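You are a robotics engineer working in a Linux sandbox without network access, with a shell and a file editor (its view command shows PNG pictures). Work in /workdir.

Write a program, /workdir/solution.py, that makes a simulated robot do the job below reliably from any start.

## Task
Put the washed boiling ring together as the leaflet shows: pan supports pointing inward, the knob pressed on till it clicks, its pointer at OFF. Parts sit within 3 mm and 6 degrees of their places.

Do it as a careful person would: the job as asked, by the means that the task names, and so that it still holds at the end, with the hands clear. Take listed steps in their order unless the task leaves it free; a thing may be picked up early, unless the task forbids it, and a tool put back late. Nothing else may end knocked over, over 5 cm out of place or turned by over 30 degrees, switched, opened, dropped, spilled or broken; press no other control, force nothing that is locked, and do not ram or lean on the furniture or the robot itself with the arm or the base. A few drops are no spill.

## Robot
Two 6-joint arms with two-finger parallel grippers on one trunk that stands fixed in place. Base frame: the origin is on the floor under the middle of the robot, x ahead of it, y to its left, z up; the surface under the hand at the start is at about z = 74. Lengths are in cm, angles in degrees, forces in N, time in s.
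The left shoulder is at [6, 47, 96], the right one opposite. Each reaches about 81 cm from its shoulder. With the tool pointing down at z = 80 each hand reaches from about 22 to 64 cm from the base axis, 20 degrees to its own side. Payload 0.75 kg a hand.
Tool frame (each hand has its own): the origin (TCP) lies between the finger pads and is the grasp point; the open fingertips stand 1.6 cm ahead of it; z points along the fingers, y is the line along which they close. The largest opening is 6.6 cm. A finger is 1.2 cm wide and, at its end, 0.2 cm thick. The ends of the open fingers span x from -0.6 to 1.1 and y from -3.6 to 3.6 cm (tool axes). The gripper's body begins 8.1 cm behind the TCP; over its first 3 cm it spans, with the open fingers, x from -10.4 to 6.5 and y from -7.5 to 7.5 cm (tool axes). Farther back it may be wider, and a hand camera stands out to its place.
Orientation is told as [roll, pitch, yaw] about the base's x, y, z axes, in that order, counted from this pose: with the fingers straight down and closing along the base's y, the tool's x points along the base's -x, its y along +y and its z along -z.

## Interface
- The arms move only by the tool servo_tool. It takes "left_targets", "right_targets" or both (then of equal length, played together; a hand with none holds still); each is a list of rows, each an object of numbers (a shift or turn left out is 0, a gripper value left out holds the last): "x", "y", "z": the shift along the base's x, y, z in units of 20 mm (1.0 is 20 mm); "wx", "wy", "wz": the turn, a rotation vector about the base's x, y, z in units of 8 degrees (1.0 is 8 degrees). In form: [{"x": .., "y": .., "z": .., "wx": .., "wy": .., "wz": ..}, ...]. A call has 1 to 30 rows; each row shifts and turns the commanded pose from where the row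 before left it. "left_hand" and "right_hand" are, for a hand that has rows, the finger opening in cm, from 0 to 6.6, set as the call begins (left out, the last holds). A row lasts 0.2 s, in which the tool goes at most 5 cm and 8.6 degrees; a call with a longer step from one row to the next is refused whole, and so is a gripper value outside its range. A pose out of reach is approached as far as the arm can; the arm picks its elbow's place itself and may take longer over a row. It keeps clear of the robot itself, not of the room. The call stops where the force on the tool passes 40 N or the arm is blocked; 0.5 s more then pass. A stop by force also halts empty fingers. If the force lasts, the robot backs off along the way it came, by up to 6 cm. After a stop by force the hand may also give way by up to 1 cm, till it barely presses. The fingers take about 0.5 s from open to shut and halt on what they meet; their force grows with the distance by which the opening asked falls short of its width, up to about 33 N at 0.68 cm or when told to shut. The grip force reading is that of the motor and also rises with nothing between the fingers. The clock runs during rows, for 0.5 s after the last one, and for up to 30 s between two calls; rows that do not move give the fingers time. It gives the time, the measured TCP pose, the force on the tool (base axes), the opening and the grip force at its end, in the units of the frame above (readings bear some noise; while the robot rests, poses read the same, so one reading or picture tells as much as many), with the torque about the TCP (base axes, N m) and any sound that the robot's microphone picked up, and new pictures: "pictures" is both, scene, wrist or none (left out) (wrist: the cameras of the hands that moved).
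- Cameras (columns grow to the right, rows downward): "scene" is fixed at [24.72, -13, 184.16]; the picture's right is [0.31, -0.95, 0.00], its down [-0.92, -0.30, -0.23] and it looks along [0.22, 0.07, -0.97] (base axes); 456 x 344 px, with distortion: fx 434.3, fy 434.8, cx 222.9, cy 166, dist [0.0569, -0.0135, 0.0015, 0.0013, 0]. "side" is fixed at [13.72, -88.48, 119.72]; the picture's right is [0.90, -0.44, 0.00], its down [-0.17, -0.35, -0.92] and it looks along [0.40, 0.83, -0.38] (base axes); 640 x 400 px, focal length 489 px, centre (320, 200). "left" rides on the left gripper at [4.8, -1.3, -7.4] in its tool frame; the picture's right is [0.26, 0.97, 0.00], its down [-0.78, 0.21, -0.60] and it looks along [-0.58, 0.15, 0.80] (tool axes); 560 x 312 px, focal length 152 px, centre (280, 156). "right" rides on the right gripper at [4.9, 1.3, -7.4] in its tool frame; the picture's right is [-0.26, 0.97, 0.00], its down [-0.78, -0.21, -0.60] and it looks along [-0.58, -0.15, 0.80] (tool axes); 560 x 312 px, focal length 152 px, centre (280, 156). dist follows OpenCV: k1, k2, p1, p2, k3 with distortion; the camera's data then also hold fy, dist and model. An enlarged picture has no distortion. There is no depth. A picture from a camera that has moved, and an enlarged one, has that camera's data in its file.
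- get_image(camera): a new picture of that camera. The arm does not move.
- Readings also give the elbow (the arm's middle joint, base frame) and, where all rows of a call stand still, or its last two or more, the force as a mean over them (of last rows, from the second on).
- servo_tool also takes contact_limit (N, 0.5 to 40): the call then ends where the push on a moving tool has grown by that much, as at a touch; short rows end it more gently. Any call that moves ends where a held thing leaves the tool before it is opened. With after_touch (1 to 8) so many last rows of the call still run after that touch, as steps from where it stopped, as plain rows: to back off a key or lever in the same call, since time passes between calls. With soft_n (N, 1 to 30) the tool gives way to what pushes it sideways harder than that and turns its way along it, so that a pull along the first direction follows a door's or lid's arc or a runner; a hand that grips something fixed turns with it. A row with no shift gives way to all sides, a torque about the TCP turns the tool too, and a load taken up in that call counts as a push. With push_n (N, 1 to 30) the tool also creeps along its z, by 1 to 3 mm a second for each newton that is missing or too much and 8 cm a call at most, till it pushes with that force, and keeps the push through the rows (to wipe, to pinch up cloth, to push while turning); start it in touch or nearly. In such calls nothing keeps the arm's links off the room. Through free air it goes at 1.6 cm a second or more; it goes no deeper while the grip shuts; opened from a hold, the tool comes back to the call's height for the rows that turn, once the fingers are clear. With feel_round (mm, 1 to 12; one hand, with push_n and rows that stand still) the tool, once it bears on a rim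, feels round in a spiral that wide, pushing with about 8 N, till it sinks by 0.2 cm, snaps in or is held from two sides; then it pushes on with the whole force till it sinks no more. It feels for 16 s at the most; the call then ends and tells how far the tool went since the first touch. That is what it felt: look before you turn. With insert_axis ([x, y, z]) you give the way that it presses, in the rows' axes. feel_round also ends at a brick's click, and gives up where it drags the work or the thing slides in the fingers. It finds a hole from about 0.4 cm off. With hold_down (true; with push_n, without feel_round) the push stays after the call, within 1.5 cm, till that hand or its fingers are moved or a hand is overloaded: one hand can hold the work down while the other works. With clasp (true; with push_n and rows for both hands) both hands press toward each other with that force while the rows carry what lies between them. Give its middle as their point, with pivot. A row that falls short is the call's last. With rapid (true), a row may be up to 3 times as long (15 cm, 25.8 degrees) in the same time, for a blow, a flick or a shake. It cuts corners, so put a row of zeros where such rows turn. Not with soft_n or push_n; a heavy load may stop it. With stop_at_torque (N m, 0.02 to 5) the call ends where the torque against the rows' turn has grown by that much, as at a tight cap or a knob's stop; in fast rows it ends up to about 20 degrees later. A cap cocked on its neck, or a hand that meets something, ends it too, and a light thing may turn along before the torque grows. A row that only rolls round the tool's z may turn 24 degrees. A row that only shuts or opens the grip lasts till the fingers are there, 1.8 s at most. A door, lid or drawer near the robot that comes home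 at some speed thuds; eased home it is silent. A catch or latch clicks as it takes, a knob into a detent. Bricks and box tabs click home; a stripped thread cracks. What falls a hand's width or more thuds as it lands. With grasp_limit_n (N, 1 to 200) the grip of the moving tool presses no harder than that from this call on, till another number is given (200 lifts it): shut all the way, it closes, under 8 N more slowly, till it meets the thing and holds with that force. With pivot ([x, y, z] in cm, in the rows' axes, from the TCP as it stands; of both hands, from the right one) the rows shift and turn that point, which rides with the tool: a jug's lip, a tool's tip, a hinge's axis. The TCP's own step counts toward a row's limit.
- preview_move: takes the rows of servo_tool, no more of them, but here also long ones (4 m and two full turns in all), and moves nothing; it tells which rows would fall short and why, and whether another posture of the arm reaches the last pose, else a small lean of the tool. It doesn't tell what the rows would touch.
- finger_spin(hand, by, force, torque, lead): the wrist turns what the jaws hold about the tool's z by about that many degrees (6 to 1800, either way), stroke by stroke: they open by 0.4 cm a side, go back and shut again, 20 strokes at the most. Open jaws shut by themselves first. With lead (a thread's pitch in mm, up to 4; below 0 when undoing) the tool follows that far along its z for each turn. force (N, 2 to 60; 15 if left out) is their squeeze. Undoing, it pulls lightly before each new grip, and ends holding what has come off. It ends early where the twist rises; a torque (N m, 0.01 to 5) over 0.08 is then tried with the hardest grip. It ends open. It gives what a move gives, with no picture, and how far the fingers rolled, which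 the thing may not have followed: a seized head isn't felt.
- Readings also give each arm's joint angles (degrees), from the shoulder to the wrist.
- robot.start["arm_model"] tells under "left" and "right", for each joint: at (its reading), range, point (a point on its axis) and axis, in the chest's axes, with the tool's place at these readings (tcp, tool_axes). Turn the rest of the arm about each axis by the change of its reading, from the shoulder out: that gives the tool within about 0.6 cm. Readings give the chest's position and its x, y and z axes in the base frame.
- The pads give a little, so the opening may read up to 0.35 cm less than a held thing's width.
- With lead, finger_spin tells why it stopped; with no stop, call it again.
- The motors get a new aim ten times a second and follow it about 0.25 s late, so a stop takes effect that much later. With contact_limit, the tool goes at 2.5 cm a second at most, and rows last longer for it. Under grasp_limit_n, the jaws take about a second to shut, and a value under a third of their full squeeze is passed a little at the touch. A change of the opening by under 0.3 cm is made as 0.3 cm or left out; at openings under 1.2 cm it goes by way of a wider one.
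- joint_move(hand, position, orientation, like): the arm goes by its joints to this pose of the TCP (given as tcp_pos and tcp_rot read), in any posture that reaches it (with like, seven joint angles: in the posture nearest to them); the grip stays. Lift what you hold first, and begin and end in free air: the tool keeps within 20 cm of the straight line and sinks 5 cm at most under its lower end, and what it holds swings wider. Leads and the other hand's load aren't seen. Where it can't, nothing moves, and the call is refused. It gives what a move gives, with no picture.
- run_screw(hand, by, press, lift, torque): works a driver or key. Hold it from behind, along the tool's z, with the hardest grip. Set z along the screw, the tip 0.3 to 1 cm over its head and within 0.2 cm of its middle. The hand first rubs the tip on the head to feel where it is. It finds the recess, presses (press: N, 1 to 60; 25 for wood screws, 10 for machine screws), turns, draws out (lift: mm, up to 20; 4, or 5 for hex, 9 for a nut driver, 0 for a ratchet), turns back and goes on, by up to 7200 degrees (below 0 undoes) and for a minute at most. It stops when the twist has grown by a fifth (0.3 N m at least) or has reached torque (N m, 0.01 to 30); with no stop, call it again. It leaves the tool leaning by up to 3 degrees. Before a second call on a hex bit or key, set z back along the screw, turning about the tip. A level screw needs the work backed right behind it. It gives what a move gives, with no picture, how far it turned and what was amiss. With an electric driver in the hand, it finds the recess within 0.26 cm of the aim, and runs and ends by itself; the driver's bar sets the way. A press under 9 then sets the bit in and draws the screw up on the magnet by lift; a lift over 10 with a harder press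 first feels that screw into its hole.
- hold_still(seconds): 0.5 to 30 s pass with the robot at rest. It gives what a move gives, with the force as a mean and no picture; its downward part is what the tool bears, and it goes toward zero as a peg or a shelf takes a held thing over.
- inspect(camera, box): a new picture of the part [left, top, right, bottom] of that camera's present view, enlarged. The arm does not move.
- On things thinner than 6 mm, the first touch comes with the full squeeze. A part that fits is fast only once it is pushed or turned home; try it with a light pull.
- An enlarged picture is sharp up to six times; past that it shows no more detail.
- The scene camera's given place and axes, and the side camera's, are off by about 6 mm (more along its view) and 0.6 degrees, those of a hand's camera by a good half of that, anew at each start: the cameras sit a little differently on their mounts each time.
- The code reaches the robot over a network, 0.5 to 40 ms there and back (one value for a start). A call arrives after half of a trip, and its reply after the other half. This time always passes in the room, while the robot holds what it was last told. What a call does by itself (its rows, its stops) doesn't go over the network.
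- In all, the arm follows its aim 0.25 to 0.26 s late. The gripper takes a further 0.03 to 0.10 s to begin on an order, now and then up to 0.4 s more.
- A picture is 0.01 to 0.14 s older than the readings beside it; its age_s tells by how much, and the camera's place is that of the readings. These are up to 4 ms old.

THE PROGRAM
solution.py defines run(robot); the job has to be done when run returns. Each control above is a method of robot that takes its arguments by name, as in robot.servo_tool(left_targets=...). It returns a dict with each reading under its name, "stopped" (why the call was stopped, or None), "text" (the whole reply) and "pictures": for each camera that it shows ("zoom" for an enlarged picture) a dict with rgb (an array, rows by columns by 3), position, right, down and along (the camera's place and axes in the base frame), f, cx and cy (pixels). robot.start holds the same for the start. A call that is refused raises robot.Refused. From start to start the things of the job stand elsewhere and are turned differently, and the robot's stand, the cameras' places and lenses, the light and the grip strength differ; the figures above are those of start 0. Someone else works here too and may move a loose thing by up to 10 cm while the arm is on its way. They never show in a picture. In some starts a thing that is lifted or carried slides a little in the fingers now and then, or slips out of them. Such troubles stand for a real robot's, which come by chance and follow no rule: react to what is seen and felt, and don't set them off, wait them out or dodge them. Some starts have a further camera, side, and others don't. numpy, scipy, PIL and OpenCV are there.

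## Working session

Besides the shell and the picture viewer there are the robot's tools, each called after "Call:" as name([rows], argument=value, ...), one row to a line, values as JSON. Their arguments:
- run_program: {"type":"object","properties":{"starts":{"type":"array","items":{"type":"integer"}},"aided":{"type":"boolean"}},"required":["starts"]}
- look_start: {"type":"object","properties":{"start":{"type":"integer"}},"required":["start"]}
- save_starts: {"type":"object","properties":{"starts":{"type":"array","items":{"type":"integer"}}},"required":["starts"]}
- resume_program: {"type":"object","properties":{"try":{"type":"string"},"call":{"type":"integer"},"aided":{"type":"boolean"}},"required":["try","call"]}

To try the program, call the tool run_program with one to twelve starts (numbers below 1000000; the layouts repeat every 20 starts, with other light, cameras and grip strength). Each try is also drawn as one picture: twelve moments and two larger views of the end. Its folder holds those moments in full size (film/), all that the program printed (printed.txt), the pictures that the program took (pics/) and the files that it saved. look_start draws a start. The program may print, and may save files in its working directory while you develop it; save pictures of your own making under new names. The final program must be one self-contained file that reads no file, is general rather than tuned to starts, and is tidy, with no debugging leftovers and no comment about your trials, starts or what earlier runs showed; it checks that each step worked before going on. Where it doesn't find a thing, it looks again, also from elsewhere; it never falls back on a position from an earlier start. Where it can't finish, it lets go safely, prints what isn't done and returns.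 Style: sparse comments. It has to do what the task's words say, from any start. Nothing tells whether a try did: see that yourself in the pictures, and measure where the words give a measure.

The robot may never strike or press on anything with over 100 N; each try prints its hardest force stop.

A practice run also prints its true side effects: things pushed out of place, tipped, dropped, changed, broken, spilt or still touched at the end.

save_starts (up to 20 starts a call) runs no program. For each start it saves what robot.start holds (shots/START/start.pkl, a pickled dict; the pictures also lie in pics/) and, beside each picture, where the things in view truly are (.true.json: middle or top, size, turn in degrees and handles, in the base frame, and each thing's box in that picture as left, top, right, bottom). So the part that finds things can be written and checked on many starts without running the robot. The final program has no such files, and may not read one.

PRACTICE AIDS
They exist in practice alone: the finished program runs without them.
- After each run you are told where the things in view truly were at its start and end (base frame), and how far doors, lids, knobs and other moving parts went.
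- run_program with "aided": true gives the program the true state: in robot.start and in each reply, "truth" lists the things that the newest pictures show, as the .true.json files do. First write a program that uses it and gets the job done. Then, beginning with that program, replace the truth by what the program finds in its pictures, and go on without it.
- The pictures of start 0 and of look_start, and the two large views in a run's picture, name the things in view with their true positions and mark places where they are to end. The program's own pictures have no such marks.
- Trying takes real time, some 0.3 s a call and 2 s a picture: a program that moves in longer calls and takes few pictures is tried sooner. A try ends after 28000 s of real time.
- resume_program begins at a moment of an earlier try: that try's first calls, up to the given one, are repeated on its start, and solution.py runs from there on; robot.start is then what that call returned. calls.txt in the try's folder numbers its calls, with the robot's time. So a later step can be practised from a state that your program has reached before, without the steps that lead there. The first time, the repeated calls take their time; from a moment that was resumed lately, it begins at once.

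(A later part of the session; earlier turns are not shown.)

View /workdir/v/a.png

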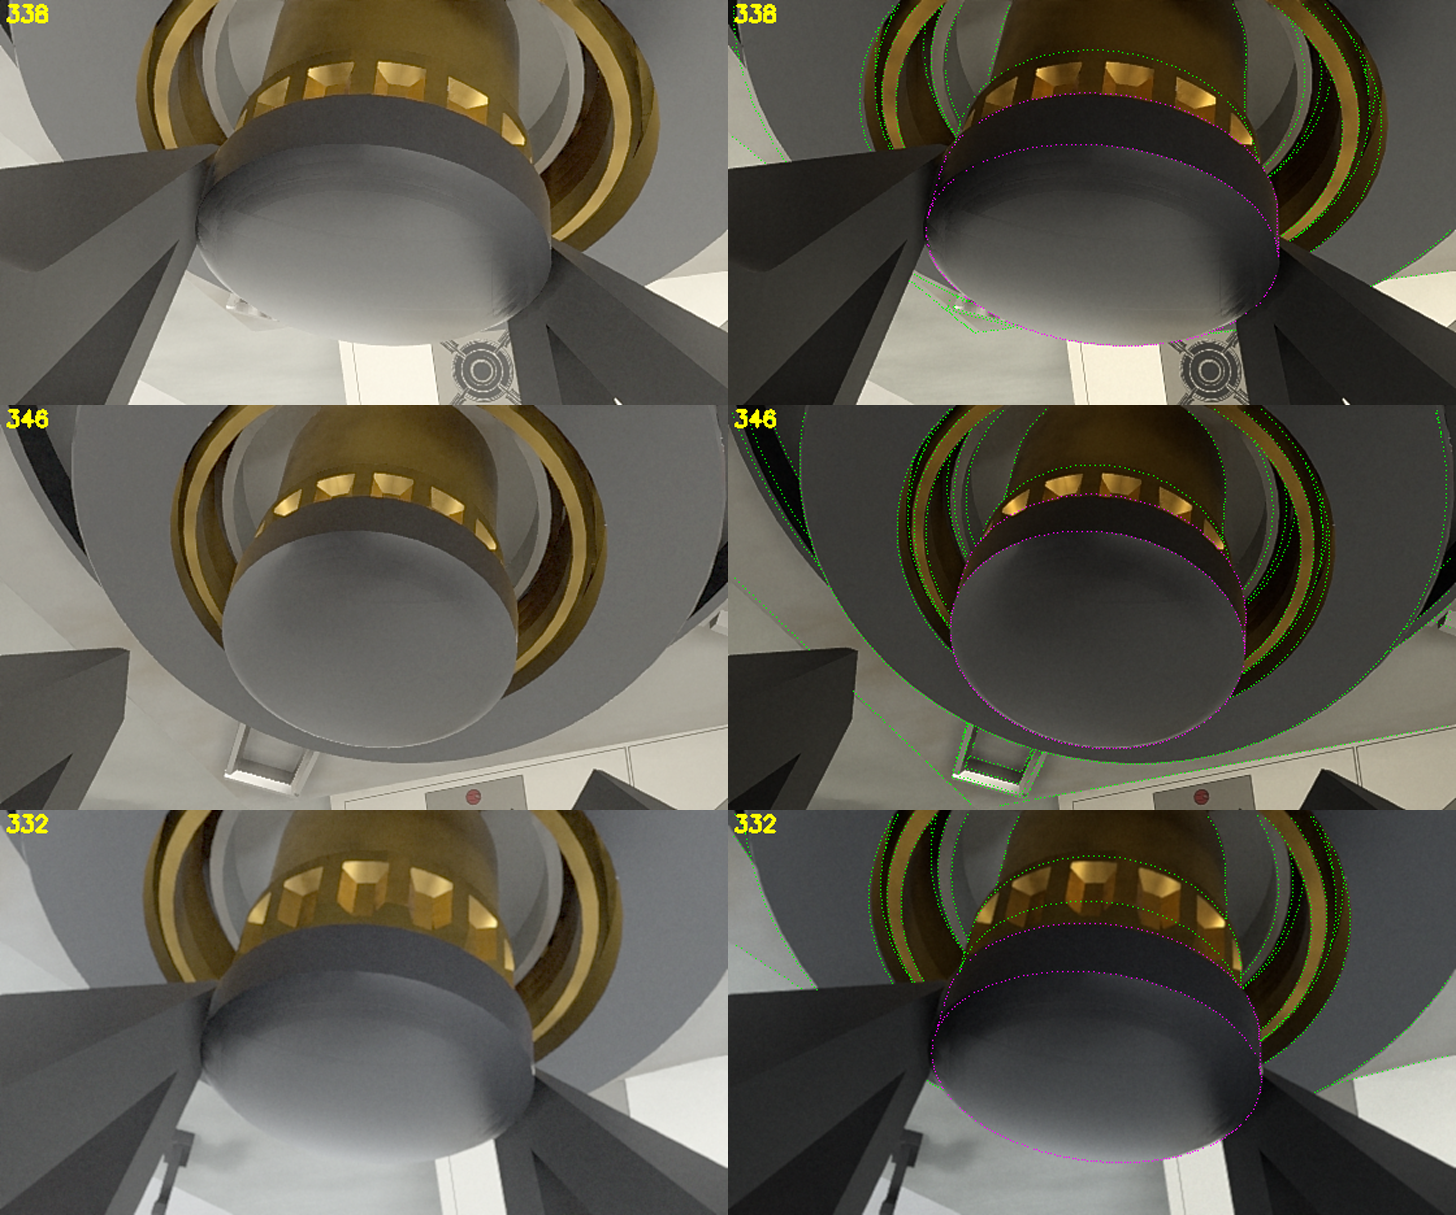

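```bash
cd /workdir; wc -l src/*.py dev/*.py; cat src/a_head.py src/b_shapes.py src/c_models.py
```

```text
    77 src/a_head.py
   114 src/b_shapes.py
   162 src/c_models.py
   169 src/d_fit.py
    42 src/e_kin.py
   176 src/f_arm.py
   193 src/g_plan.py
   132 src/h_scene.py
   387 src/i_job.py
    54 dev/ba.py
    35 dev/base0.py
    66 dev/body.py
    30 dev/body2.py
    89 dev/dbg.py
    12 dev/eng.py
    27 dev/fing.py
    20 dev/fing2.py
    25 dev/hough.py
     5 dev/k1.py
    25 dev/kin1.py
    19 dev/kin2.py
    48 dev/kin3.py
     5 dev/kin4.py
    18 dev/kp.py
    18 dev/lag.py
    32 dev/lg.py
    51 dev/parts.py
    15 dev/parts2.py
    25 dev/pl.py
     8 dev/q.py
    15 dev/rec.py
    14 dev/stiff.py
    10 dev/sub.py
    28 dev/sv.py
     8 dev/t1.py
    15 dev/t10.py
     7 dev/t11.py
    12 dev/t12.py
     6 dev/t2.py
    13 dev/t3.py
    11 dev/t4.py
    10 dev/t5.py
    10 dev/t6.py
    10 dev/t7.py
     7 dev/t8.py
    13 dev/t9.py
     9 dev/truth.py
    21 dev/vw.py
    19 dev/x1.py
    17 dev/x2.py
    10 dev/x3.py
    20 dev/x4.py
     9 dev/x5.py
    12 dev/x6.py
  2385 total
"""Puts the boiling ring together: dish, head, large crown, cover ring, small crown, cap, supports, knob.

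Edge models of the parts are fitted to the pictures. Poses are 4 x 4 matrices, lengths are in cm.
"""
import copy
from collections import namedtuple
from contextlib import suppress
from functools import cached_property

import cv2
import numpy as np
from scipy.spatial import ConvexHull
from scipy.spatial.transform import Rotation

DEG = np.pi / 180
UP = np.array([0., 0., 1.])
TOOL_DOWN = np.diag([-1., 1., -1.])
ALONE = np.eye(4)


def pose(at=(0, 0, 0), rot=None, yaw=0.):
    T = np.eye(4)
    T[:3, :3] = turn([0, 0, yaw * DEG]) if rot is None else rot
    T[:3, 3] = at
    return T


def turn(vector):
    return Rotation.from_rotvec(vector).as_matrix()


def inv(T):
    return pose(-T[:3, :3].T @ T[:3, 3], T[:3, :3].T)


def apply(T, points):
    return np.asarray(points, float) @ T[:3, :3].T + T[:3, 3]


def nudge(step):
    return pose(step[:3], turn(step[3:]))


def change(A, B):
    """Shift and rotation vector that lead from A to B, in A's axes."""
    D = inv(A) @ B
    return np.r_[D[:3, 3], Rotation.from_matrix(D[:3, :3]).as_rotvec()]


def spread(shift, tilt, yaw=None):
    """Covariance of a pose from standard deviations in cm and degrees."""
    angles = np.r_[np.broadcast_to(tilt, 2), np.max(tilt) if yaw is None else yaw]
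    return np.diag(np.r_[np.broadcast_to(shift, 3), angles * DEG] ** 2)


def carried(cov, T):
    """Covariance of X @ T from that of X."""
    R, t = T[:3, :3].T, T[:3, 3]
    A = np.block([[R, R @ np.cross(t, np.eye(3))], [np.zeros((3, 3)), R]])
    return A @ cov @ A.T


def yaw_of(T):
    return np.arctan2(T[1, 0], T[0, 0]) / DEG


def tilt_of(T):
    return np.arccos(np.clip(T[2, 2], -1, 1)) / DEG


def wrap(angle):
    return (angle + 180) % 360 - 180


def norm(v):
    return np.linalg.norm(v, axis=-1)


# ---------------------------------------------------------------- shapes

def along_lines(lines, step):
    """Points and tangents along straight lines; step(point) is the spacing wanted there."""
    a, b = np.reshape(lines, (-1, 2, 3)).transpose(1, 0, 2)
    count = np.maximum(1, np.round(norm(b - a) / step((a + b) / 2))).astype(int)
    line = np.repeat(np.arange(len(a)), count)
    t = (np.arange(len(line)) - (np.cumsum(count) - count)[line] + .5) / count[line]
    return a[line] + t[:, None] * (b - a)[line], ((b - a) / norm(b - a)[:, None])[line]


class Lathe:
    """A solid of revolution from its closed (radius, height) outline; soft lists corners that show no edge."""

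    def __init__(self, outline, at=(0, 0, 0), soft=()):
        self.outline, self.at, self.soft = np.array(outline, float), np.array(at, float), soft

    def edges(self, eye, step):
        e = eye - self.at
        found, lines = [], []
        for i, ((r, z), (r2, z2)) in enumerate(zip(self.outline, np.roll(self.outline, -1, 0))):
            if r > 0 and i not in self.soft:
                n = max(8, int(2 * np.pi * r / step(self.at + z * UP)))
                a = (np.arange(n) + .37 * i) * 2 * np.pi / n
                found.append((np.c_[r * np.cos(a), r * np.sin(a), z + 0 * a] + self.at,
                              np.c_[-np.sin(a), np.cos(a), 0 * a]))
            if z2 - z > .25 and r > 0:
                c = (r + (r2 - r) / (z2 - z) * (e[2] - z)) / max(norm(e[:2]), 1e-6)
                for a in np.arctan2(e[1], e[0]) + np.array([1, -1]) * np.arccos(c) if abs(c) < .95 else ():
                    out = np.array([np.cos(a), np.sin(a), 0])
                    lines.append([self.at + r * out + z * UP, self.at + r2 * out + z2 * UP])
        return found + ([along_lines(lines, step)] if lines else [])

    def hides(self, points, rays):
        p = points - self.at
        hit = np.zeros(len(p), bool)
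        for (r, z), (r2, z2) in zip(self.outline, np.roll(self.outline, -1, 0)):
            if abs(z2 - z) < 1e-3:
                t = (z - p[:, 2]) / (rays[:, 2] + 1e-12)
                radius = norm(p[:, :2] + t[:, None] * rays[:, :2])
                hit |= (t > .006) & (t < 1) & (radius > min(r, r2)) & (radius < max(r, r2))
            elif r or r2:
                k = (r2 - r) / (z2 - z)
                m, n = r + k * (p[:, 2] - z), k * rays[:, 2]
                a = (rays[:, :2] ** 2).sum(1) - n * n + 1e-12
                b = (p[:, :2] * rays[:, :2]).sum(1) - m * n
                disc = b * b - a * ((p[:, :2] ** 2).sum(1) - m * m)
                for sign in (1, -1):
                    t = (-b + sign * np.sqrt(np.abs(disc))) / a
                    h = p[:, 2] + t * rays[:, 2]
                    hit |= (disc > 0) & (t > .006) & (t < 1) & (h > min(z, z2)) & (h < max(z, z2))
        return hit


class Block:
    """The convex hull of some points; lines, if given, are the only edges that it shows."""

    def __init__(self, points, lines=None):
        points = np.array(points, float)
        hull = ConvexHull(points)
        self.planes = np.unique(hull.equations.round(5), axis=0)
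        if lines is None:
            lines = [points[np.delete(hull.simplices[i], k)] for i in range(len(hull.simplices)) for k in range(3)
                     if hull.neighbors[i, k] > i
                     and hull.equations[i, :3] @ hull.equations[hull.neighbors[i, k], :3] < .97]
        self.lines = lines

    def edges(self, eye, step):
        return [along_lines(self.lines, step)] if len(self.lines) else []

    def hides(self, points, rays):
        room = -(points @ self.planes[:, :3].T + self.planes[:, 3]) - .01
        speed = rays @ self.planes[:, :3].T + 1e-12
        t = room / speed
        return np.where(speed < 0, t, 0).max(1).clip(0) < np.where(speed > 0, t, 1).min(1).clip(None, 1)


class Paint:
    """Closed outlines on a level face."""

    def __init__(self, outlines, z):
        self.lines = [[(*a, z), (*b, z)] for o in outlines for a, b in zip(o, np.roll(o, -1, 0))]

    def edges(self, eye, step):
        return [along_lines(self.lines, step)]

    def hides(self, points, rays):
        return np.zeros(len(points), bool)


def box(xs, ys, zs):
    return [(x, y, z) for x in xs for y in ys for z in zs]


def circle(x, y, r, n=12):
    return [(x + r * np.cos(a), y + r * np.sin(a)) for a in np.arange(n) * 2 * np.pi / n]


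def edge_points(things, eye, step):
    """Edge samples of [(shapes, pose), ...], in the frame that these poses share."""
    found = [(apply(T, p), t @ T[:3, :3].T) for shapes, T in things for shape in shapes
             for p, t in shape.edges(apply(inv(T), eye), lambda q: step(apply(T, q)))]
    return np.vstack([p for p, _ in found]), np.vstack([t for _, t in found])


def hidden(things, points, eye):
    hit = np.zeros(len(points), bool)
    for shapes, T in things:
        local, local_eye = apply(inv(T), points), apply(inv(T), eye)
        for shape in shapes:
            hit[~hit] = shape.hides(local[~hit], local_eye - local[~hit])
    return hit



# ---------------------------------------------------------------- the things
# The body's frame has its origin on the deck under the burner, x away from the knob, z up.
# A part's frame has its origin under its middle; x is where a nose or a pointer points.

TABLE = -7.
OPEN = 6.6
STEM = np.array([-15.8, 0, 0])
SOCKETS = [pose(yaw=a) @ pose([11.77, 0, 0], yaw=180) for a in (45, -45, 135, -135)]
TIPS = pose([.36, 0, 1.5])


def finger_shapes(gap):
    """The fingers in the frame of their tips."""
    shapes = []
    for side in (1, -1):
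        def at(x, y, z):
            return x, side * (y + gap / 2), z
        a, b, c, d, e = at(.5, 0, 0), at(.5, .17, 0), at(-.5, 0, 0), at(1.43, 2.23, -4.6), at(-2.13, .46, -4.6)
        shapes.append(Block([a, b, c, d, e, at(1.43, .46, -4.6), at(-.5, .17, 0), at(-2.13, 2.23, -4.6)],
                            [(a, b), (a, c), (b, d), (c, e)]))
        root = (1.4, -4.2), (2.3, -5.2), (2.4, -6.2), (1.7, -8), (-3.5, -8), (-3.3, -6), (-2, -4.2)
        shapes.append(Block([at(x, y, z) for x, z in root for y in (.45, 2.65)], []))
    return shapes


def hand_balls(gap):
    """Balls (x, y, z, radius) that cover the hand, in the frame of its tips."""
    finger = [(.4, .08, -.1, .1), (-.4, .08, -.1, .1), (.35, .4, -1.1, .35), (-.55, .4, -1.1, .35),
              (.45, .75, -2.5, .6), (-.85, .75, -2.5, .6), (.5, 1.3, -4.3, 1), (-1.1, 1.3, -4.3, 1),
              (1, 1.5, -6.1, 1.5), (-2, 1.5, -6.7, 1.6)]
    rail = [(x, y, -10.8, 1.8) for x in (.9, -1.9) for y in (-6.2, -3.1, 0, 3.1, 6.2)]
    cameras = [(4.8, 1.1, -9.6, 1.5), (4.8, -1.1, -9.6, 1.5), (-10.3, 0, -12.4, 3), (-7, 0, -14, 2.6)]
    return np.array([(x, s * (y + gap / 2), z, r) for x, y, z, r in finger for s in (1, -1)]
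                    + rail + cameras + [(0, 0, -15.5, 4.3), (0, 0, -21.5, 4.8)])


def body_shapes():
    rim = [(-18.88, -12.96, -.18), (12.96, -12.96, -.18), (12.96, 12.96, -.18), (-18.88, 12.96, -.18)]
    strokes = [[(STEM[0] + a, y + b) for a, b in ((-.37, -.055), (-.37, .055), (.37, .055), (.37, -.055))]
               for y in (3.93, 3.245, -2.58, -3.095, -3.395, -4.605, -5.12)]
    shapes = [Block(box((-18.88, 12.96), (-12.96, 12.96), (-6, -.18)), list(zip(rim, rim[1:] + rim[:1]))),
              Lathe([(3.2, 0), (3.2, 1.63), (2.92, 1.98), (2.22, 1.98), (2.14, 1.8), (2.14, 0)], soft=(0, 5)),
              Lathe([(0, 0), (.29, 0), (.29, 1.25), (.2, 1.47), (0, 1.47)], STEM),
              Paint(strokes + [circle(STEM[0], 2.3, .235), circle(STEM[0], 4.53, .38),
                               circle(STEM[0], 4.53, .28), circle(0, 0, .355)], 0)]
    for socket in SOCKETS:
        for yaw, d, w in ((0, 2.58, 1.08), (180, 2.58, 1.08), (90, 1.08, 2.58), (270, 1.08, 2.58)):
            lines = apply(socket @ pose(yaw=yaw), [[(d + t, -w - t, z), (d + t, w + t, z)] for t, z in
                                                   ((0, -.04), (0, .53), (.2, .85), (.41, .85), (.41, -.04))])
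            shapes.append(Block(lines.reshape(-1, 3), lines))
    return shapes


def support_shapes():
    outline = [(-2.2, 1.1), (-2.2, 7.9), (-1.8, 8.3), (6, 8.3), (6, 7.5), (2.2, 5.9), (2.2, 1.1)]
    lines = [[(x, y, z), (x2, y, z2)] for (x, z), (x2, z2) in zip(outline, outline[1:] + outline[:1])
             for y in (-.4, .4)] + [[(x, -.4, z), (x, .4, z)] for x, z in outline]
    upright, nose = outline[:3] + [(2.2, 8.3), outline[6]], [(2.1, 8.3), *outline[3:6], (2.1, 5.9)]
    return [Block(box((-2.5, 2.5), (-1, 1), (0, 1.1))),
            Block([(x, y, z) for x, z in upright for y in (-.4, .4)], lines),
            Block([(x, y, z) for x, z in nose for y in (-.4, .4)], [])]


def lump(z0, z1, radius=0., half=(0, 0), at=np.eye(4)):
    """Room that a thing takes up: an upright prism with a rounded rectangle as its plan."""
    return at @ pose([0, 0, (z0 + z1) / 2]), np.array([*half, (z1 - z0) / 2]), radius


class Grip:
    """Where the fingertips are on a part, how wide it is there, and how far they open for it."""

    def __init__(self, tips, width, gap, cost=0.):
        self.tips, self.width, self.gap, self.cost = tips, width, gap, cost


def grips(at, depth, width, spare, yaws=(0, 180), leans=range(-56, 36, 7), cost=0., roll=0):
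    """Fingers closing across a point of a part, leaning about their closing line."""
    return [Grip(pose(at, Rotation.from_euler('XZY', [roll, yaw, lean], degrees=True).as_matrix() @ TOOL_DOWN)
                 @ pose([0, 0, depth]), width, min(width + spare, OPEN), cost) for yaw in yaws for lean in leans]


def wall_grips(inner, outer, low, spare):
    """Across the wall of a ring, the fingers' lowest corner at the height low."""
    return [grip for lean in range(-49, 36, 7) for grip in
            grips((0, (inner + outer) / 2, low + .3 * np.cos(lean * DEG) + .5 * abs(np.sin(lean * DEG))), .3,
                  outer - inner, spare, leans=[lean], cost=(lean / 40) ** 2)]


def support_grips():
    """By the faces; by the edges, below the nose; and for a support on its side, across the nose."""
    faces = grips((.5, 0, 6.8), 1, .8, 2.2) + grips((-1, 0, 7.3), .6, .8, 2.2, leans=(-56, -49, -42), cost=1.5)
    for grip in faces:
        # From over the nose the hand's camera can't see the foot.
        grip.cost += 1.2 * np.exp(-((apply(grip.tips, (4.4, 0, -8.9))[0] - 2.5) / 4.5) ** 2)
    return (faces + grips((0, 0, 2.2), .25, 4.4, 2, (90, 270), (-39, 33))
            + grips((0, 0, 2.7), .6, 4.4, 2, (90, 270), (-45, -51, -57), -.6)
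            + grips((0, 0, 4.3), .25, 4.4, 2, (90, 270), (-135, -120, -95, -72, -65, -58, 40, 47, 65, 90, 115), .3)
            + grips((3.6, 0, 7.4), .05, 1.8, 2, (11, 191), (-45, -30, 0, 30), 1.5, 90)
            + grips((3.6, 0, 7.4), .05, 1.8, 2, (-11, 169), (-45, -30, 0, 30), 1.5, -90))


class Kind:
    """seat: height of its place; entry: height at which it meets its guide; loose: height where it is let go;
    core: points that show its colour; ups: its directions that may point up when it rests on a level top."""

    def __init__(self, name, shapes, lumps, grips, core, colour, seat, entry, loose=None, is_round=True, ups=()):
        self.name, self.shapes, self.lumps, self.grips, self.colour = name, shapes, lumps, grips, colour
        self.seat, self.entry, self.loose, self.is_round = seat, entry, seat if loose is None else loose, is_round
        self.core = np.array([(x, y, core[1]) for x, y in circle(0, 0, core[0])] if is_round else core)
        points = [apply(T, (x + u, y + v, z)) for T, half, radius in lumps
                  for x, y, z in box(*np.outer(half, (-1, 0, 1))) for u, v in circle(0, 0, radius, 12)]
        self.points = np.unique(np.round(points, 3), axis=0)
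        self.balls = np.pad(self.points, ((0, 0), (0, 1)))
        self.middle = (self.points.min(0) + self.points.max(0)) / 2
        self.radius = norm(self.points - self.middle).max()
        self.rests = [self.resting(pose(rot=Rotation.align_vectors([UP], [up])[0].as_matrix())) for up in (UP, *ups)]

    def resting(self, T):
        """The pose, shifted so that the part stands on the plane z = 0 with its middle over the origin."""
        return pose(-np.r_[apply(T, self.middle)[:2], apply(T, self.points)[:, 2].min()]) @ T

    def doubt(self, T, cov):
        """Covariance of the pose T from one in level axes; a round part's turn about its own axis is left out."""
        keep = np.r_[np.ones(5), .001 if self.is_round else 1]
        return carried(cov, pose(rot=T[:3, :3])) * np.outer(keep, keep)


BODY = Kind('body', body_shapes(),
            [lump(TABLE, 0, half=(16, 13), at=pose([-3, 0, 0])), lump(0, 2, 3.2), lump(0, 1.5, .3, at=pose(STEM))]
            + [lump(0, .85, half=(3, 1.5), at=socket) for socket in SOCKETS], [], [STEM], None, 0, 0, is_round=False)
DISH = Kind('drip dish',
            [Lathe([(3.3, 0), (4.5, 0), (8.2, .7), (8.2, 1.8), (7.9, 1.8), (7.9, .9), (4.5, .25), (3.3, .25)],
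                   soft=(0, 1, 6))],
            [lump(0, 1.8, 8.2)], wall_grips(7.9, 8.2, 1, 1.8), (6, .5), 'dark', 0, 2)
HEAD = Kind('burner head',
            [Lathe([(0, 0), (2.05, 0), (2.05, 1.8), (5.2, 1.8), (5.2, 2.4), (3.3, 2.4), (3.3, 3.2), (3.13, 3.4),
                    (2.9, 3.4), (2.9, 2.4), (1.3, 2.4), (1.3, 4.8), (1.13, 5), (.79, 5), (0, 5)], soft=(2, 9))],
            [lump(0, 3.4, 5.2), lump(3.4, 5, 1.3)], grips((0, 0, 4), .7, 2.6, 1.8, (0,)), (4, 2), 'grey', .4, 2)
LARGE = Kind('large flame crown',
             [Lathe([(3.4, 0), (5.2, 0), (5.2, .7), (5.12, 1.6), (3.75, 1.6), (3.75, 2.05), (3.61, 2.2), (3.4, 2.2)])],
             [lump(0, 2.2, 5.2)], wall_grips(3.4, 5.2, .6, 1.5), (4.3, 1.2), 'brass', 2.8, 3.8, 3.3)
RING = Kind('cover ring', [Lathe([(3.82, 0), (5.5, 0), (5.5, .77), (3.82, .85)])],
            [lump(0, .9, 5.5)], wall_grips(3.82, 5.5, .25, 1.6), (4.65, .5), 'dark', 4.42, 5, 4.75)
SMALL = Kind('small flame crown',
             [Lathe([(1.37, 0), (2.1, 0), (2.1, 2.4), (2.3, 2.5), (2.3, 2.9), (2.3, 3.4), (1.37, 3.4)], soft=(2, 4))],
             [lump(0, 3.4, 2.3)], grips((0, 0, 3), .45, 4.6, 1.6, (0,)), (1.75, 2.8), 'brass', 2.8, 5.4)
CAP = Kind('burner cap',
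           [Lathe([(0, 0), (1.25, 0), (1.25, .65), (2.5, .65), (2.5, 1.45), (1.9, 1.62), (0, 1.7)], soft=(2, 5))],
           [lump(0, 1.7, 2.5)], grips((0, 0, 1), .55, 5, 1.6, (0,)), (1.5, 1.1), 'dark', 5.55, 6.2)
SUPPORT = Kind('pan support', support_shapes(),
               [lump(0, 1.1, half=(2.5, 1)), lump(1.1, 8.3, half=(2.2, .4)),
                lump(6.4, 8.3, half=(1.9, .4), at=pose([4.1, 0, 0]))], support_grips(),
               box((-1.3, 1.3), (0,), (.6, 3, 5.5, 7.5)) + [(3, 0, 7.4), (5, 0, 7.8)], 'dark', 0, .85, is_round=False,
               ups=[(0, 12, -1), (0, -12, -1)])
KNOB = Kind('knob',
            [Lathe([(0, 0), (1.9, 0), (1.9, .7), (0, .7)]), Block(box((-1.81, 1.81), (-.63, .63), (.7, 2.1))),
             Paint([[(.3, -.17), (.3, .17), (1.64, .17), (1.64, -.17)]], 2.19)],
            [lump(0, 2.2, 1.9)], grips((0, 0, 1.5), .45, 1.3, 1.8) + grips((0, 0, 1.5), .45, 3.6, 1.8, (90, 270), cost=.5),
            [(0, 1.3, .5), (0, -1.3, .5), (-1.2, 0, 1.5), (-.5, 0, 1.5)], 'red', .1, 1.5, is_round=False)
STACK = [DISH, HEAD, LARGE, RING, SMALL, CAP]
```

```bash
cd /workdir; cat src/i_job.py
```

```text
# ---------------------------------------------------------------- the job

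ORDER = STACK + [SUPPORT] * 4 + [KNOB]
GUIDES = {LARGE: HEAD, SMALL: HEAD, CAP: SMALL}
TOP = 74.
OFFSET_SPREAD = np.array([1.2, .5, .5, 3, 2, 3]) * DEG
BODY_SPREAD = np.array([1.5, 1.5, .3, DEG])
DRIFT = np.r_[[.05 * DEG] * 6, .02, .02, .005, .05 * DEG]


class Job:
    """Keeps track of the parts, and of how far the arms' readings and the body's place may be off."""

    def __init__(self, robot):
        self.robot = robot
        self.arms = {hand: Arm(robot, hand) for hand in SIDE}
        self.cov = np.diag(np.r_[OFFSET_SPREAD, OFFSET_SPREAD, BODY_SPREAD] ** 2)
        self.body = self.body_in_scene = self.area = None
        self.parts, self.refuted, self.calibrated = [], [], set()

    def table(self):
        return self.body.pose[2, 3] + TABLE if self.body else TOP

    def seated(self):
        return [p for p in self.parts if p.seat is not None]

    def undone(self):
        kinds = list(ORDER)
        for part in self.seated():
            if part is not self.body:
                kinds.remove(part.kind)
        return kinds

    def shift_body(self, place):
        self.body.pose = place
        for part in self.seated():
            part.pose = place @ part.seat

    # ---- seeing

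    def screens(self, arm, without):
        """All else that may stand in the hand camera's way."""
        eye = inv(arm.camera())
        things = [(p.kind.shapes, inv(arm.mount) @ arm.held if p is arm.load else eye @ p.pose)
                  for p in self.parts if p not in without]
        return [arm.fingers()] + [(shapes, T) for shapes, T in things if norm(T[:3, 3]) < 45]

    def observe(self, arm, pictures, group, place, doubts):
        """Fits things whose place has these doubts; what is seen also corrects the offsets and the body's place."""
        index, on_body = np.r_[np.arange(6) + 6 * (arm.hand == 'right'), 12:16], group[0] is self.body

        def predict(d):
            camera = forward(arm.hand, arm.angles() + d[:6])[0] @ TIPS @ arm.mount
            return inv(camera) @ (place @ pose(d[6:9], yaw=d[9] / DEG) if on_body else pose(d[8] * UP) @ place)

        guess, H = predict(np.zeros(10)), np.zeros((6, 16))
        H[:, index] = np.transpose([change(guess, predict(d)) / 1e-4 for d in np.eye(10) * 1e-4])
        self.cov[index, index] += DRIFT ** 2
        cov = H @ self.cov @ H.T + carried(spread(.1, .25), inv(arm.tips()) @ place)
        fit = best_fit(pictures, [(p.kind.shapes, p.seat if on_body else ALONE) for p in group], guess,
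                       [cov + doubt for doubt in doubts], self.screens(arm, group))
        if fit.match < .5 or fit.count < 20:
            raise Trouble(f'the {group[0].kind.name} is not where it was')
        gain = self.cov @ H.T @ fit.prior
        d = gain @ change(guess, fit.pose)
        self.cov -= gain @ (np.linalg.inv(fit.prior) - fit.cov) @ gain.T
        for i, each in enumerate(self.arms.values()):
            each.offsets = each.offsets + d[6 * i:6 * i + 6]
        for part in self.parts[1:]:
            part.pose = pose(d[14] * UP) @ part.pose
        self.shift_body(self.body.pose @ pose(d[12:15], yaw=d[15] / DEG))
        return arm.camera() @ fit.pose

    def see_body(self, arm, pictures):
        return self.observe(arm, pictures, self.seated(), self.body.pose, [0])

    def see_part(self, arm, part, doubt):
        pictures = arm.look(corners(part))
        doubts = [part.kind.doubt(part.pose, cov) for cov in (doubt, spread([1.5, 1.5, .3], 3, 15))]
        part.pose = self.observe(arm, pictures, [part], part.pose, doubts)

    def apart(self, arm, pictures, body, front):
        """The pictures without the edges of the body and what sits on it, unless the front thing hides them."""
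        behind = [(p.kind.shapes, inv(arm.camera()) @ body @ p.seat) for p in self.seated()]
        return [p.without(behind, [arm.fingers(), front]) for p in pictures]

    def see_load(self, arm, pictures, body=None, fresh=False):
        """Finds the load in the hand; unless it is freshly taken, only a clearly better fit counts as a slide."""
        kind, guess = arm.load.kind, inv(arm.mount) @ arm.held
        if body is not None:
            pictures = self.apart(arm, pictures, body, (kind.shapes, guess))
        covs = [carried(spread([shift, shift / 3, shift], [tilt / 3, tilt], tilt / 3), pose([0, 0, .5]) @ arm.held)
                for shift, tilt in ((.15, 2) if fresh else (.04, .4), (.4, 6))]
        fit = best_fit(pictures, [(kind.shapes, ALONE)], guess, covs, [arm.fingers()], 2 * fresh)
        if fit.match < .45 or fit.count < 15:
            raise Trouble(f'the {kind.name} is not in the hand as it was')
        held = arm.mount @ fit.pose
        arm.held = held @ pose(yaw=-yaw_of(inv(arm.held) @ held) if kind.is_round else 0)

    def sight(self, arm, seat):
        """Looks at body and load; gives the seat's place."""
        pictures = arm.look(np.vstack([corners(arm.load, T) for T in (arm.tips() @ arm.held, self.body.pose @ seat)]))
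        body = self.see_body(arm, pictures)
        self.see_load(arm, pictures, body)
        return body @ seat

    def check(self, arm, part, seat):
        """Looks whether a part that was let go at this seat sits in it."""
        kind, part.pose = part.kind, self.body.pose @ seat
        pictures = arm.look(corners(part))
        body = self.see_body(arm, pictures)
        guess = inv(arm.camera()) @ body @ seat
        covs = [kind.doubt(seat, cov) for cov in (spread(.12, 1, 2), spread([.6, .6, .6], 6, 8))]
        fit = best_fit(self.apart(arm, pictures, body, (kind.shapes, guess)), [(kind.shapes, ALONE)], guess, covs,
                       self.screens(arm, [part]))
        if fit.match < .45:
            raise Trouble(f'the {kind.name} is not where it was put')
        miss = change(guess, fit.pose)
        part.pose = self.body.pose @ seat @ nudge(miss)
        if norm(miss[:2]) < .27 and abs(miss[2]) < .3 and norm(miss[3:]) < 5 * DEG:
            part.seat = seat @ nudge(miss)

    def calibrate(self, arm):
        """Looks at the body from three sides, and finds the fingertips in these pictures."""
        toward = self.body.pose[:3, 3] - shoulder(arm.hand)
        bearing, views, found = np.arctan2(toward[1], toward[0]) / DEG, [], []
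        fingers = inv(arm.mount)
        for swing, lean, roll, back in ((0, 10, 0, 12), (25, 30, 40, 8), (-25, 25, -40, 6)):
            T = (pose(self.body.pose[:3, 3] + 13 * UP, yaw=bearing + swing)
                 @ pose([-back, 0, 0], turn([0, -lean * DEG, 0]) @ turn(UP * roll * DEG) @ TOOL_DOWN))
            self.travel(arm, in_reach(arm.hand, T), OPEN)
            pictures = arm.look(apply(arm.tips(), box((-1, 1), (-4, 4), (-3, 0))))
            views.append((arm.reply, pictures))
            found.append(change(fingers, Fit(pictures, [(finger_shapes(OPEN), ALONE)], fingers,
                                             carried(spread([.25, .25, .45], .3), fingers)).pose))
        arm.mount = inv(fingers @ nudge(np.median(found, 0)))
        try:
            for arm.reply, pictures in views:
                self.see_body(arm, pictures)
        finally:
            arm.reply = views[-1][0]
        self.calibrated.add(arm)
        self.park(arm)

    def views(self):
        """Views from above: by the fixed camera, then by the hands' cameras."""
        for arm in self.arms.values():
            self.park(arm)
        yield Survey(overhead(self.robot, 'scene', TOP)), True
        for hand, arm in self.arms.items():
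            for x, y in ((34, 26), (46, 34), (36, 0)):
                self.travel(arm, in_reach(hand, pose([x, y * SIDE[hand], self.table() + 24], TOOL_DOWN)), OPEN)
                arm.reply = self.robot.hold_still(seconds=.5)
                yield Survey(overhead(self.robot, hand, self.table(), arm.camera())), False
            self.park(arm)

    def find_body(self, survey, fixed):
        """Takes the body's place from a view, and brings the fixed camera's view in line with the hands' cameras."""
        place = survey.body(TOP, self.seated()[1:])
        if place is not None and self.body is None:
            self.body = Part(BODY, pose([*place[:2, 3], TOP - TABLE], yaw=yaw_of(place)))
            self.body.seat, self.parts = ALONE, [self.body]
        if place is not None and fixed:
            shift = ALONE if self.body_in_scene is None else inv(self.body_in_scene) @ place
            if self.body_in_scene is None or norm(shift[:2, 3]) > .8 or abs(yaw_of(shift)) > 2:
                self.shift_body(self.body.pose @ pose([*shift[:2, 3], 0], yaw=yaw_of(shift)))
                self.cov[12:, 12:] += np.diag(np.array([.5, .5, 0, DEG]) ** 2)
                self.body_in_scene = place
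        for arm in self.arms.values():
            if self.body and arm not in self.calibrated:
                self.calibrate(arm)
        if fixed and self.body_in_scene is not None:
            survey.correct(self.body.pose @ inv(self.body_in_scene))

    def survey(self):
        """Finds the body and the loose parts anew."""
        found, former = [], [p for p in self.parts if p.seat is None]
        for survey, fixed in self.views():
            if fixed or self.body is None:
                self.find_body(survey, fixed)
            if self.body:
                wanted = self.undone()
                for part in found:
                    wanted.remove(part.kind)
                found += survey.parts(wanted, self.body.pose, self.seated() + found, former, self.refuted)
                if len(found) == len(self.undone()):
                    break
        else:
            self.refuted.clear()
        if self.body is None:
            raise Trouble('the body of the boiling ring is not to be seen')
        for part in found:
            part.failed = [hold for p in former if alike(p, part) for hold in p.failed]
        self.parts = self.seated() + found
        if self.area is None:
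            self.area = ConvexHull(np.vstack([corners(p)[:, :2] for p in self.parts])).equations

    # ---- moving

    def travel(self, arm, goal, gap=None):
        """Goes up, then across to a place above the goal, high enough to clear everything."""
        others, table = [p for p in self.parts if p is not arm.load], self.table()

        def balls(tips):
            hand = arm_balls(arm.hand, tips, OPEN)
            return np.concatenate([hand, moved(arm.load.kind.balls, tips @ arm.held)], -2) if arm.load else hand

        def lowest(tips):
            return (balls(tips) @ [0, 0, 1, -1]).min() - table

        for level in np.arange(11, 32, 1.5):
            ends = [in_reach(arm.hand, pose(max(0, level - lowest(T)) * UP) @ T) for T in (arm.tips(), goal)]
            a, b = (arm.solve(T) for T in ends)
            path = np.linspace(a, b, int(abs(b - a).max() / DEG / 3) + 2)
            tips = np.array([forward(arm.hand, q)[0] @ TIPS for q in path])
            if clearance(balls(tips), others).min() > 2.5 and lowest(tips) > 10:
                break
        if norm(change(arm.tips(), ends[0])) > .3:
            arm.line(ends[0])
        arm.follow(path[1:], 2. if arm.load else 4., gap)

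    def park(self, arm):
        goal = pose([20, 50 * SIDE[arm.hand], 106], TOOL_DOWN)
        if norm(change(arm.tips(), goal)) > 6:
            self.travel(arm, goal)

    def take(self, arm, part, move):
        """Picks the part up; false if it lies too far from where the move was planned for."""
        grip, planned = move.grip, Part(part.kind, part.pose)
        askew = not part.kind.is_round and not np.allclose(move.turn, ALONE)
        arm.wide = OPEN if askew else grip.gap

        def goal():
            return part.pose @ move.turn @ grip.tips

        self.travel(arm, goal() @ BACK, arm.wide)
        try:
            self.see_part(arm, part, spread([.7, .7, .15], .5, 5))
            if alike(planned, part, 1.5, 8):
                arm.line(goal() @ BACK)
                self.see_part(arm, part, spread([.25, .25, .2], .8, 2))
        except Trouble:
            self.refuted.append(planned)
            raise
        if not alike(planned, part, 1.8, 10):
            return False
        arm.line(goal() @ pose([0, 0, -1.8]), 1.)
        arm.settle(goal() @ pose([0, 0, -1.8]), within=(.15, .3), tries=3)
        arm.line(pose(.15 * UP) @ goal(), .7)
        arm.settle(goal(), within=(.12, .12), tries=4)
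        if norm((arm.tips() - goal())[:3, 3]) > .6:
            raise Trouble(f'the fingers did not get to the {part.kind.name}')
        arm.grip(0)
        if not grip.width - .4 < arm.gap() < grip.width + .3 or arm.empty():
            arm.grip(arm.wide)
            raise Trouble(f'the fingers did not shut on the {part.kind.name}')
        arm.load, arm.source = part, part.pose @ move.turn
        arm.held = inv(arm.tips()) @ arm.source
        arm.held[1, 3] -= apply(arm.held, grip.tips[:3, 3])[1]
        arm.line(pose(3 * UP) @ arm.tips(), .7)
        self.see_load(arm, arm.look(corners(part, arm.tips() @ arm.held)), fresh=True)
        return True

    def put_on(self, arm, seat):
        """Lowers the load into its seat, feeling for the way in where it catches."""
        kind = arm.load.kind
        guide = [p.seat for p in self.seated() if p.kind is GUIDES.get(kind)]
        aim = pose([*guide[0][:2, 3], 0]) @ seat if guide else seat

        def tips(height):
            return goal @ pose((height - kind.seat) * UP) @ inv(arm.held)

        def offset():
            return (inv(goal) @ arm.tips() @ arm.held)[:3, 3] + kind.seat * UP

        goal = self.body.pose @ aim
        self.travel(arm, tips(kind.entry + 2))
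        goal = self.sight(arm, aim)
        for attempt in range(4):
            arm.line(tips(kind.entry + 1.2), 1.5)
            goal = self.sight(arm, aim)
            arm.settle(tips(kind.entry), arm.held[:3, 3], .5, (.1, .25), 4)
            goal = self.sight(arm, aim)
            arm.settle(tips(kind.entry), arm.held[:3, 3], .45, (.05, .28))
            arm.heard = ''
            arm.dip(arm.held[:3, 3], goal[2, 3] - kind.seat + max(kind.entry - .8, kind.loose - .15))
            if kind.loose + .1 < offset()[2] < kind.entry - .25:
                arm.line(tips(kind.loose - .2), .4, touching=True)
            if kind is KNOB and offset()[2] < kind.loose + .5:
                arm.push_home()
            goal = self.sight(arm, aim)
            if offset()[2] > kind.loose + .35 and kind.loose == kind.seat:
                arm.feel()
                self.cov[12:, 12:] += np.diag(np.array([.15, .15, 0, .5 * DEG]) ** 2)
                if kind is KNOB and offset()[2] < kind.loose + .5:
                    arm.push_home()
                goal = self.sight(arm, aim)
            centred = kind is not RING or norm(offset()[:2]) < .12 + .03 * attempt
            if arm.clicked() if kind is KNOB else centred and offset()[2] < kind.loose + .35:
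                return
        raise Trouble(f'the {kind.name} does not go into its seat')

    def lay_down(self, arm, place):
        above = pose(2 * UP) @ place @ inv(arm.held)
        self.travel(arm, above)
        try:
            arm.line(above)
            with suppress(Trouble):
                self.see_load(arm, arm.look(corners(arm.load, arm.tips() @ arm.held)))
            arm.settle(place @ inv(arm.held), arm.held[:3, 3], .7, (.3, .3), 3)
            arm.dip(arm.held[:3, 3], place[2, 3] - .2)
        finally:
            arm.load.pose = place
            arm.release()

    def free_seats(self, kind):
        if kind is SUPPORT:
            return [S for S in SOCKETS if all(norm((p.seat - S)[:3, 3]) > 2 for p in self.seated())]
        return [pose(STEM + kind.seat * UP, yaw=90) if kind is KNOB else pose(kind.seat * UP)]

    def move_one(self, kind):
        """Brings a part of this kind to its seat, or to a stop on the way."""
        lift = pose((kind.loose - kind.seat) * UP)
        seats = [self.body.pose @ S @ lift for S in self.free_seats(kind)]
        planners = [Planner(p, seats, self.parts, self.body.pose, self.area)
                    for p in self.parts if p.kind is kind and p.seat is None]
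        if not planners:
            raise Trouble(f'the {kind.name} is not to be seen')
        move = best_move(planners)
        part, arm, body = move.planner.part, self.arms[move.hand], self.body.pose
        for other in self.arms.values():
            if other is not arm:
                self.park(other)
        try:
            if not self.take(arm, part, move):
                return
            slide = change(move.grip.tips, inv(arm.held))
            if norm(slide[:3]) > .8 or norm(slide[3:]) > 5 * DEG:
                move = best_move([move.planner], (move.hand, Grip(inv(arm.held), move.grip.width, arm.wide)))
            if not move.final:
                return self.lay_down(arm, pose((self.body.pose - body)[2, 3] * UP) @ move.end)
            seat = inv(body) @ move.end @ inv(lift)
            self.put_on(arm, seat)
            arm.release()
            self.check(arm, part, seat)
        finally:
            if part.seat is None and move.final:
                part.failed.append((move.hand, move.grip))

    def recover(self):
        """Puts back what a hand still holds, and draws the hands back."""
        for arm in self.arms.values():
            if arm.load and not arm.empty():
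                self.lay_down(arm, arm.source)
            arm.load = None
            if arm.tips()[2, 3] < self.table() + 20:
                arm.line(arm.tips() @ BACK, .8)

    def assemble(self):
        setbacks, sure = 0, False
        while self.undone() and setbacks < 10:
            before = len(self.undone())
            try:
                if not sure:
                    self.recover()
                    self.survey()
                sure = True
                self.move_one(self.undone()[0])
            except (Trouble, self.robot.Refused) as trouble:
                print(f'Looking again: {trouble}.')
                sure = False
            setbacks = 0 if len(self.undone()) < before else setbacks + 1
        with suppress(Trouble, self.robot.Refused):
            self.recover()
            for arm in self.arms.values():
                self.park(arm)


def run(robot):
    job = Job(robot)
    job.assemble()
    if job.undone():
        print('Not put on:', ', '.join(kind.name for kind in job.undone()))
    else:
        print('The boiling ring is put together.')
```

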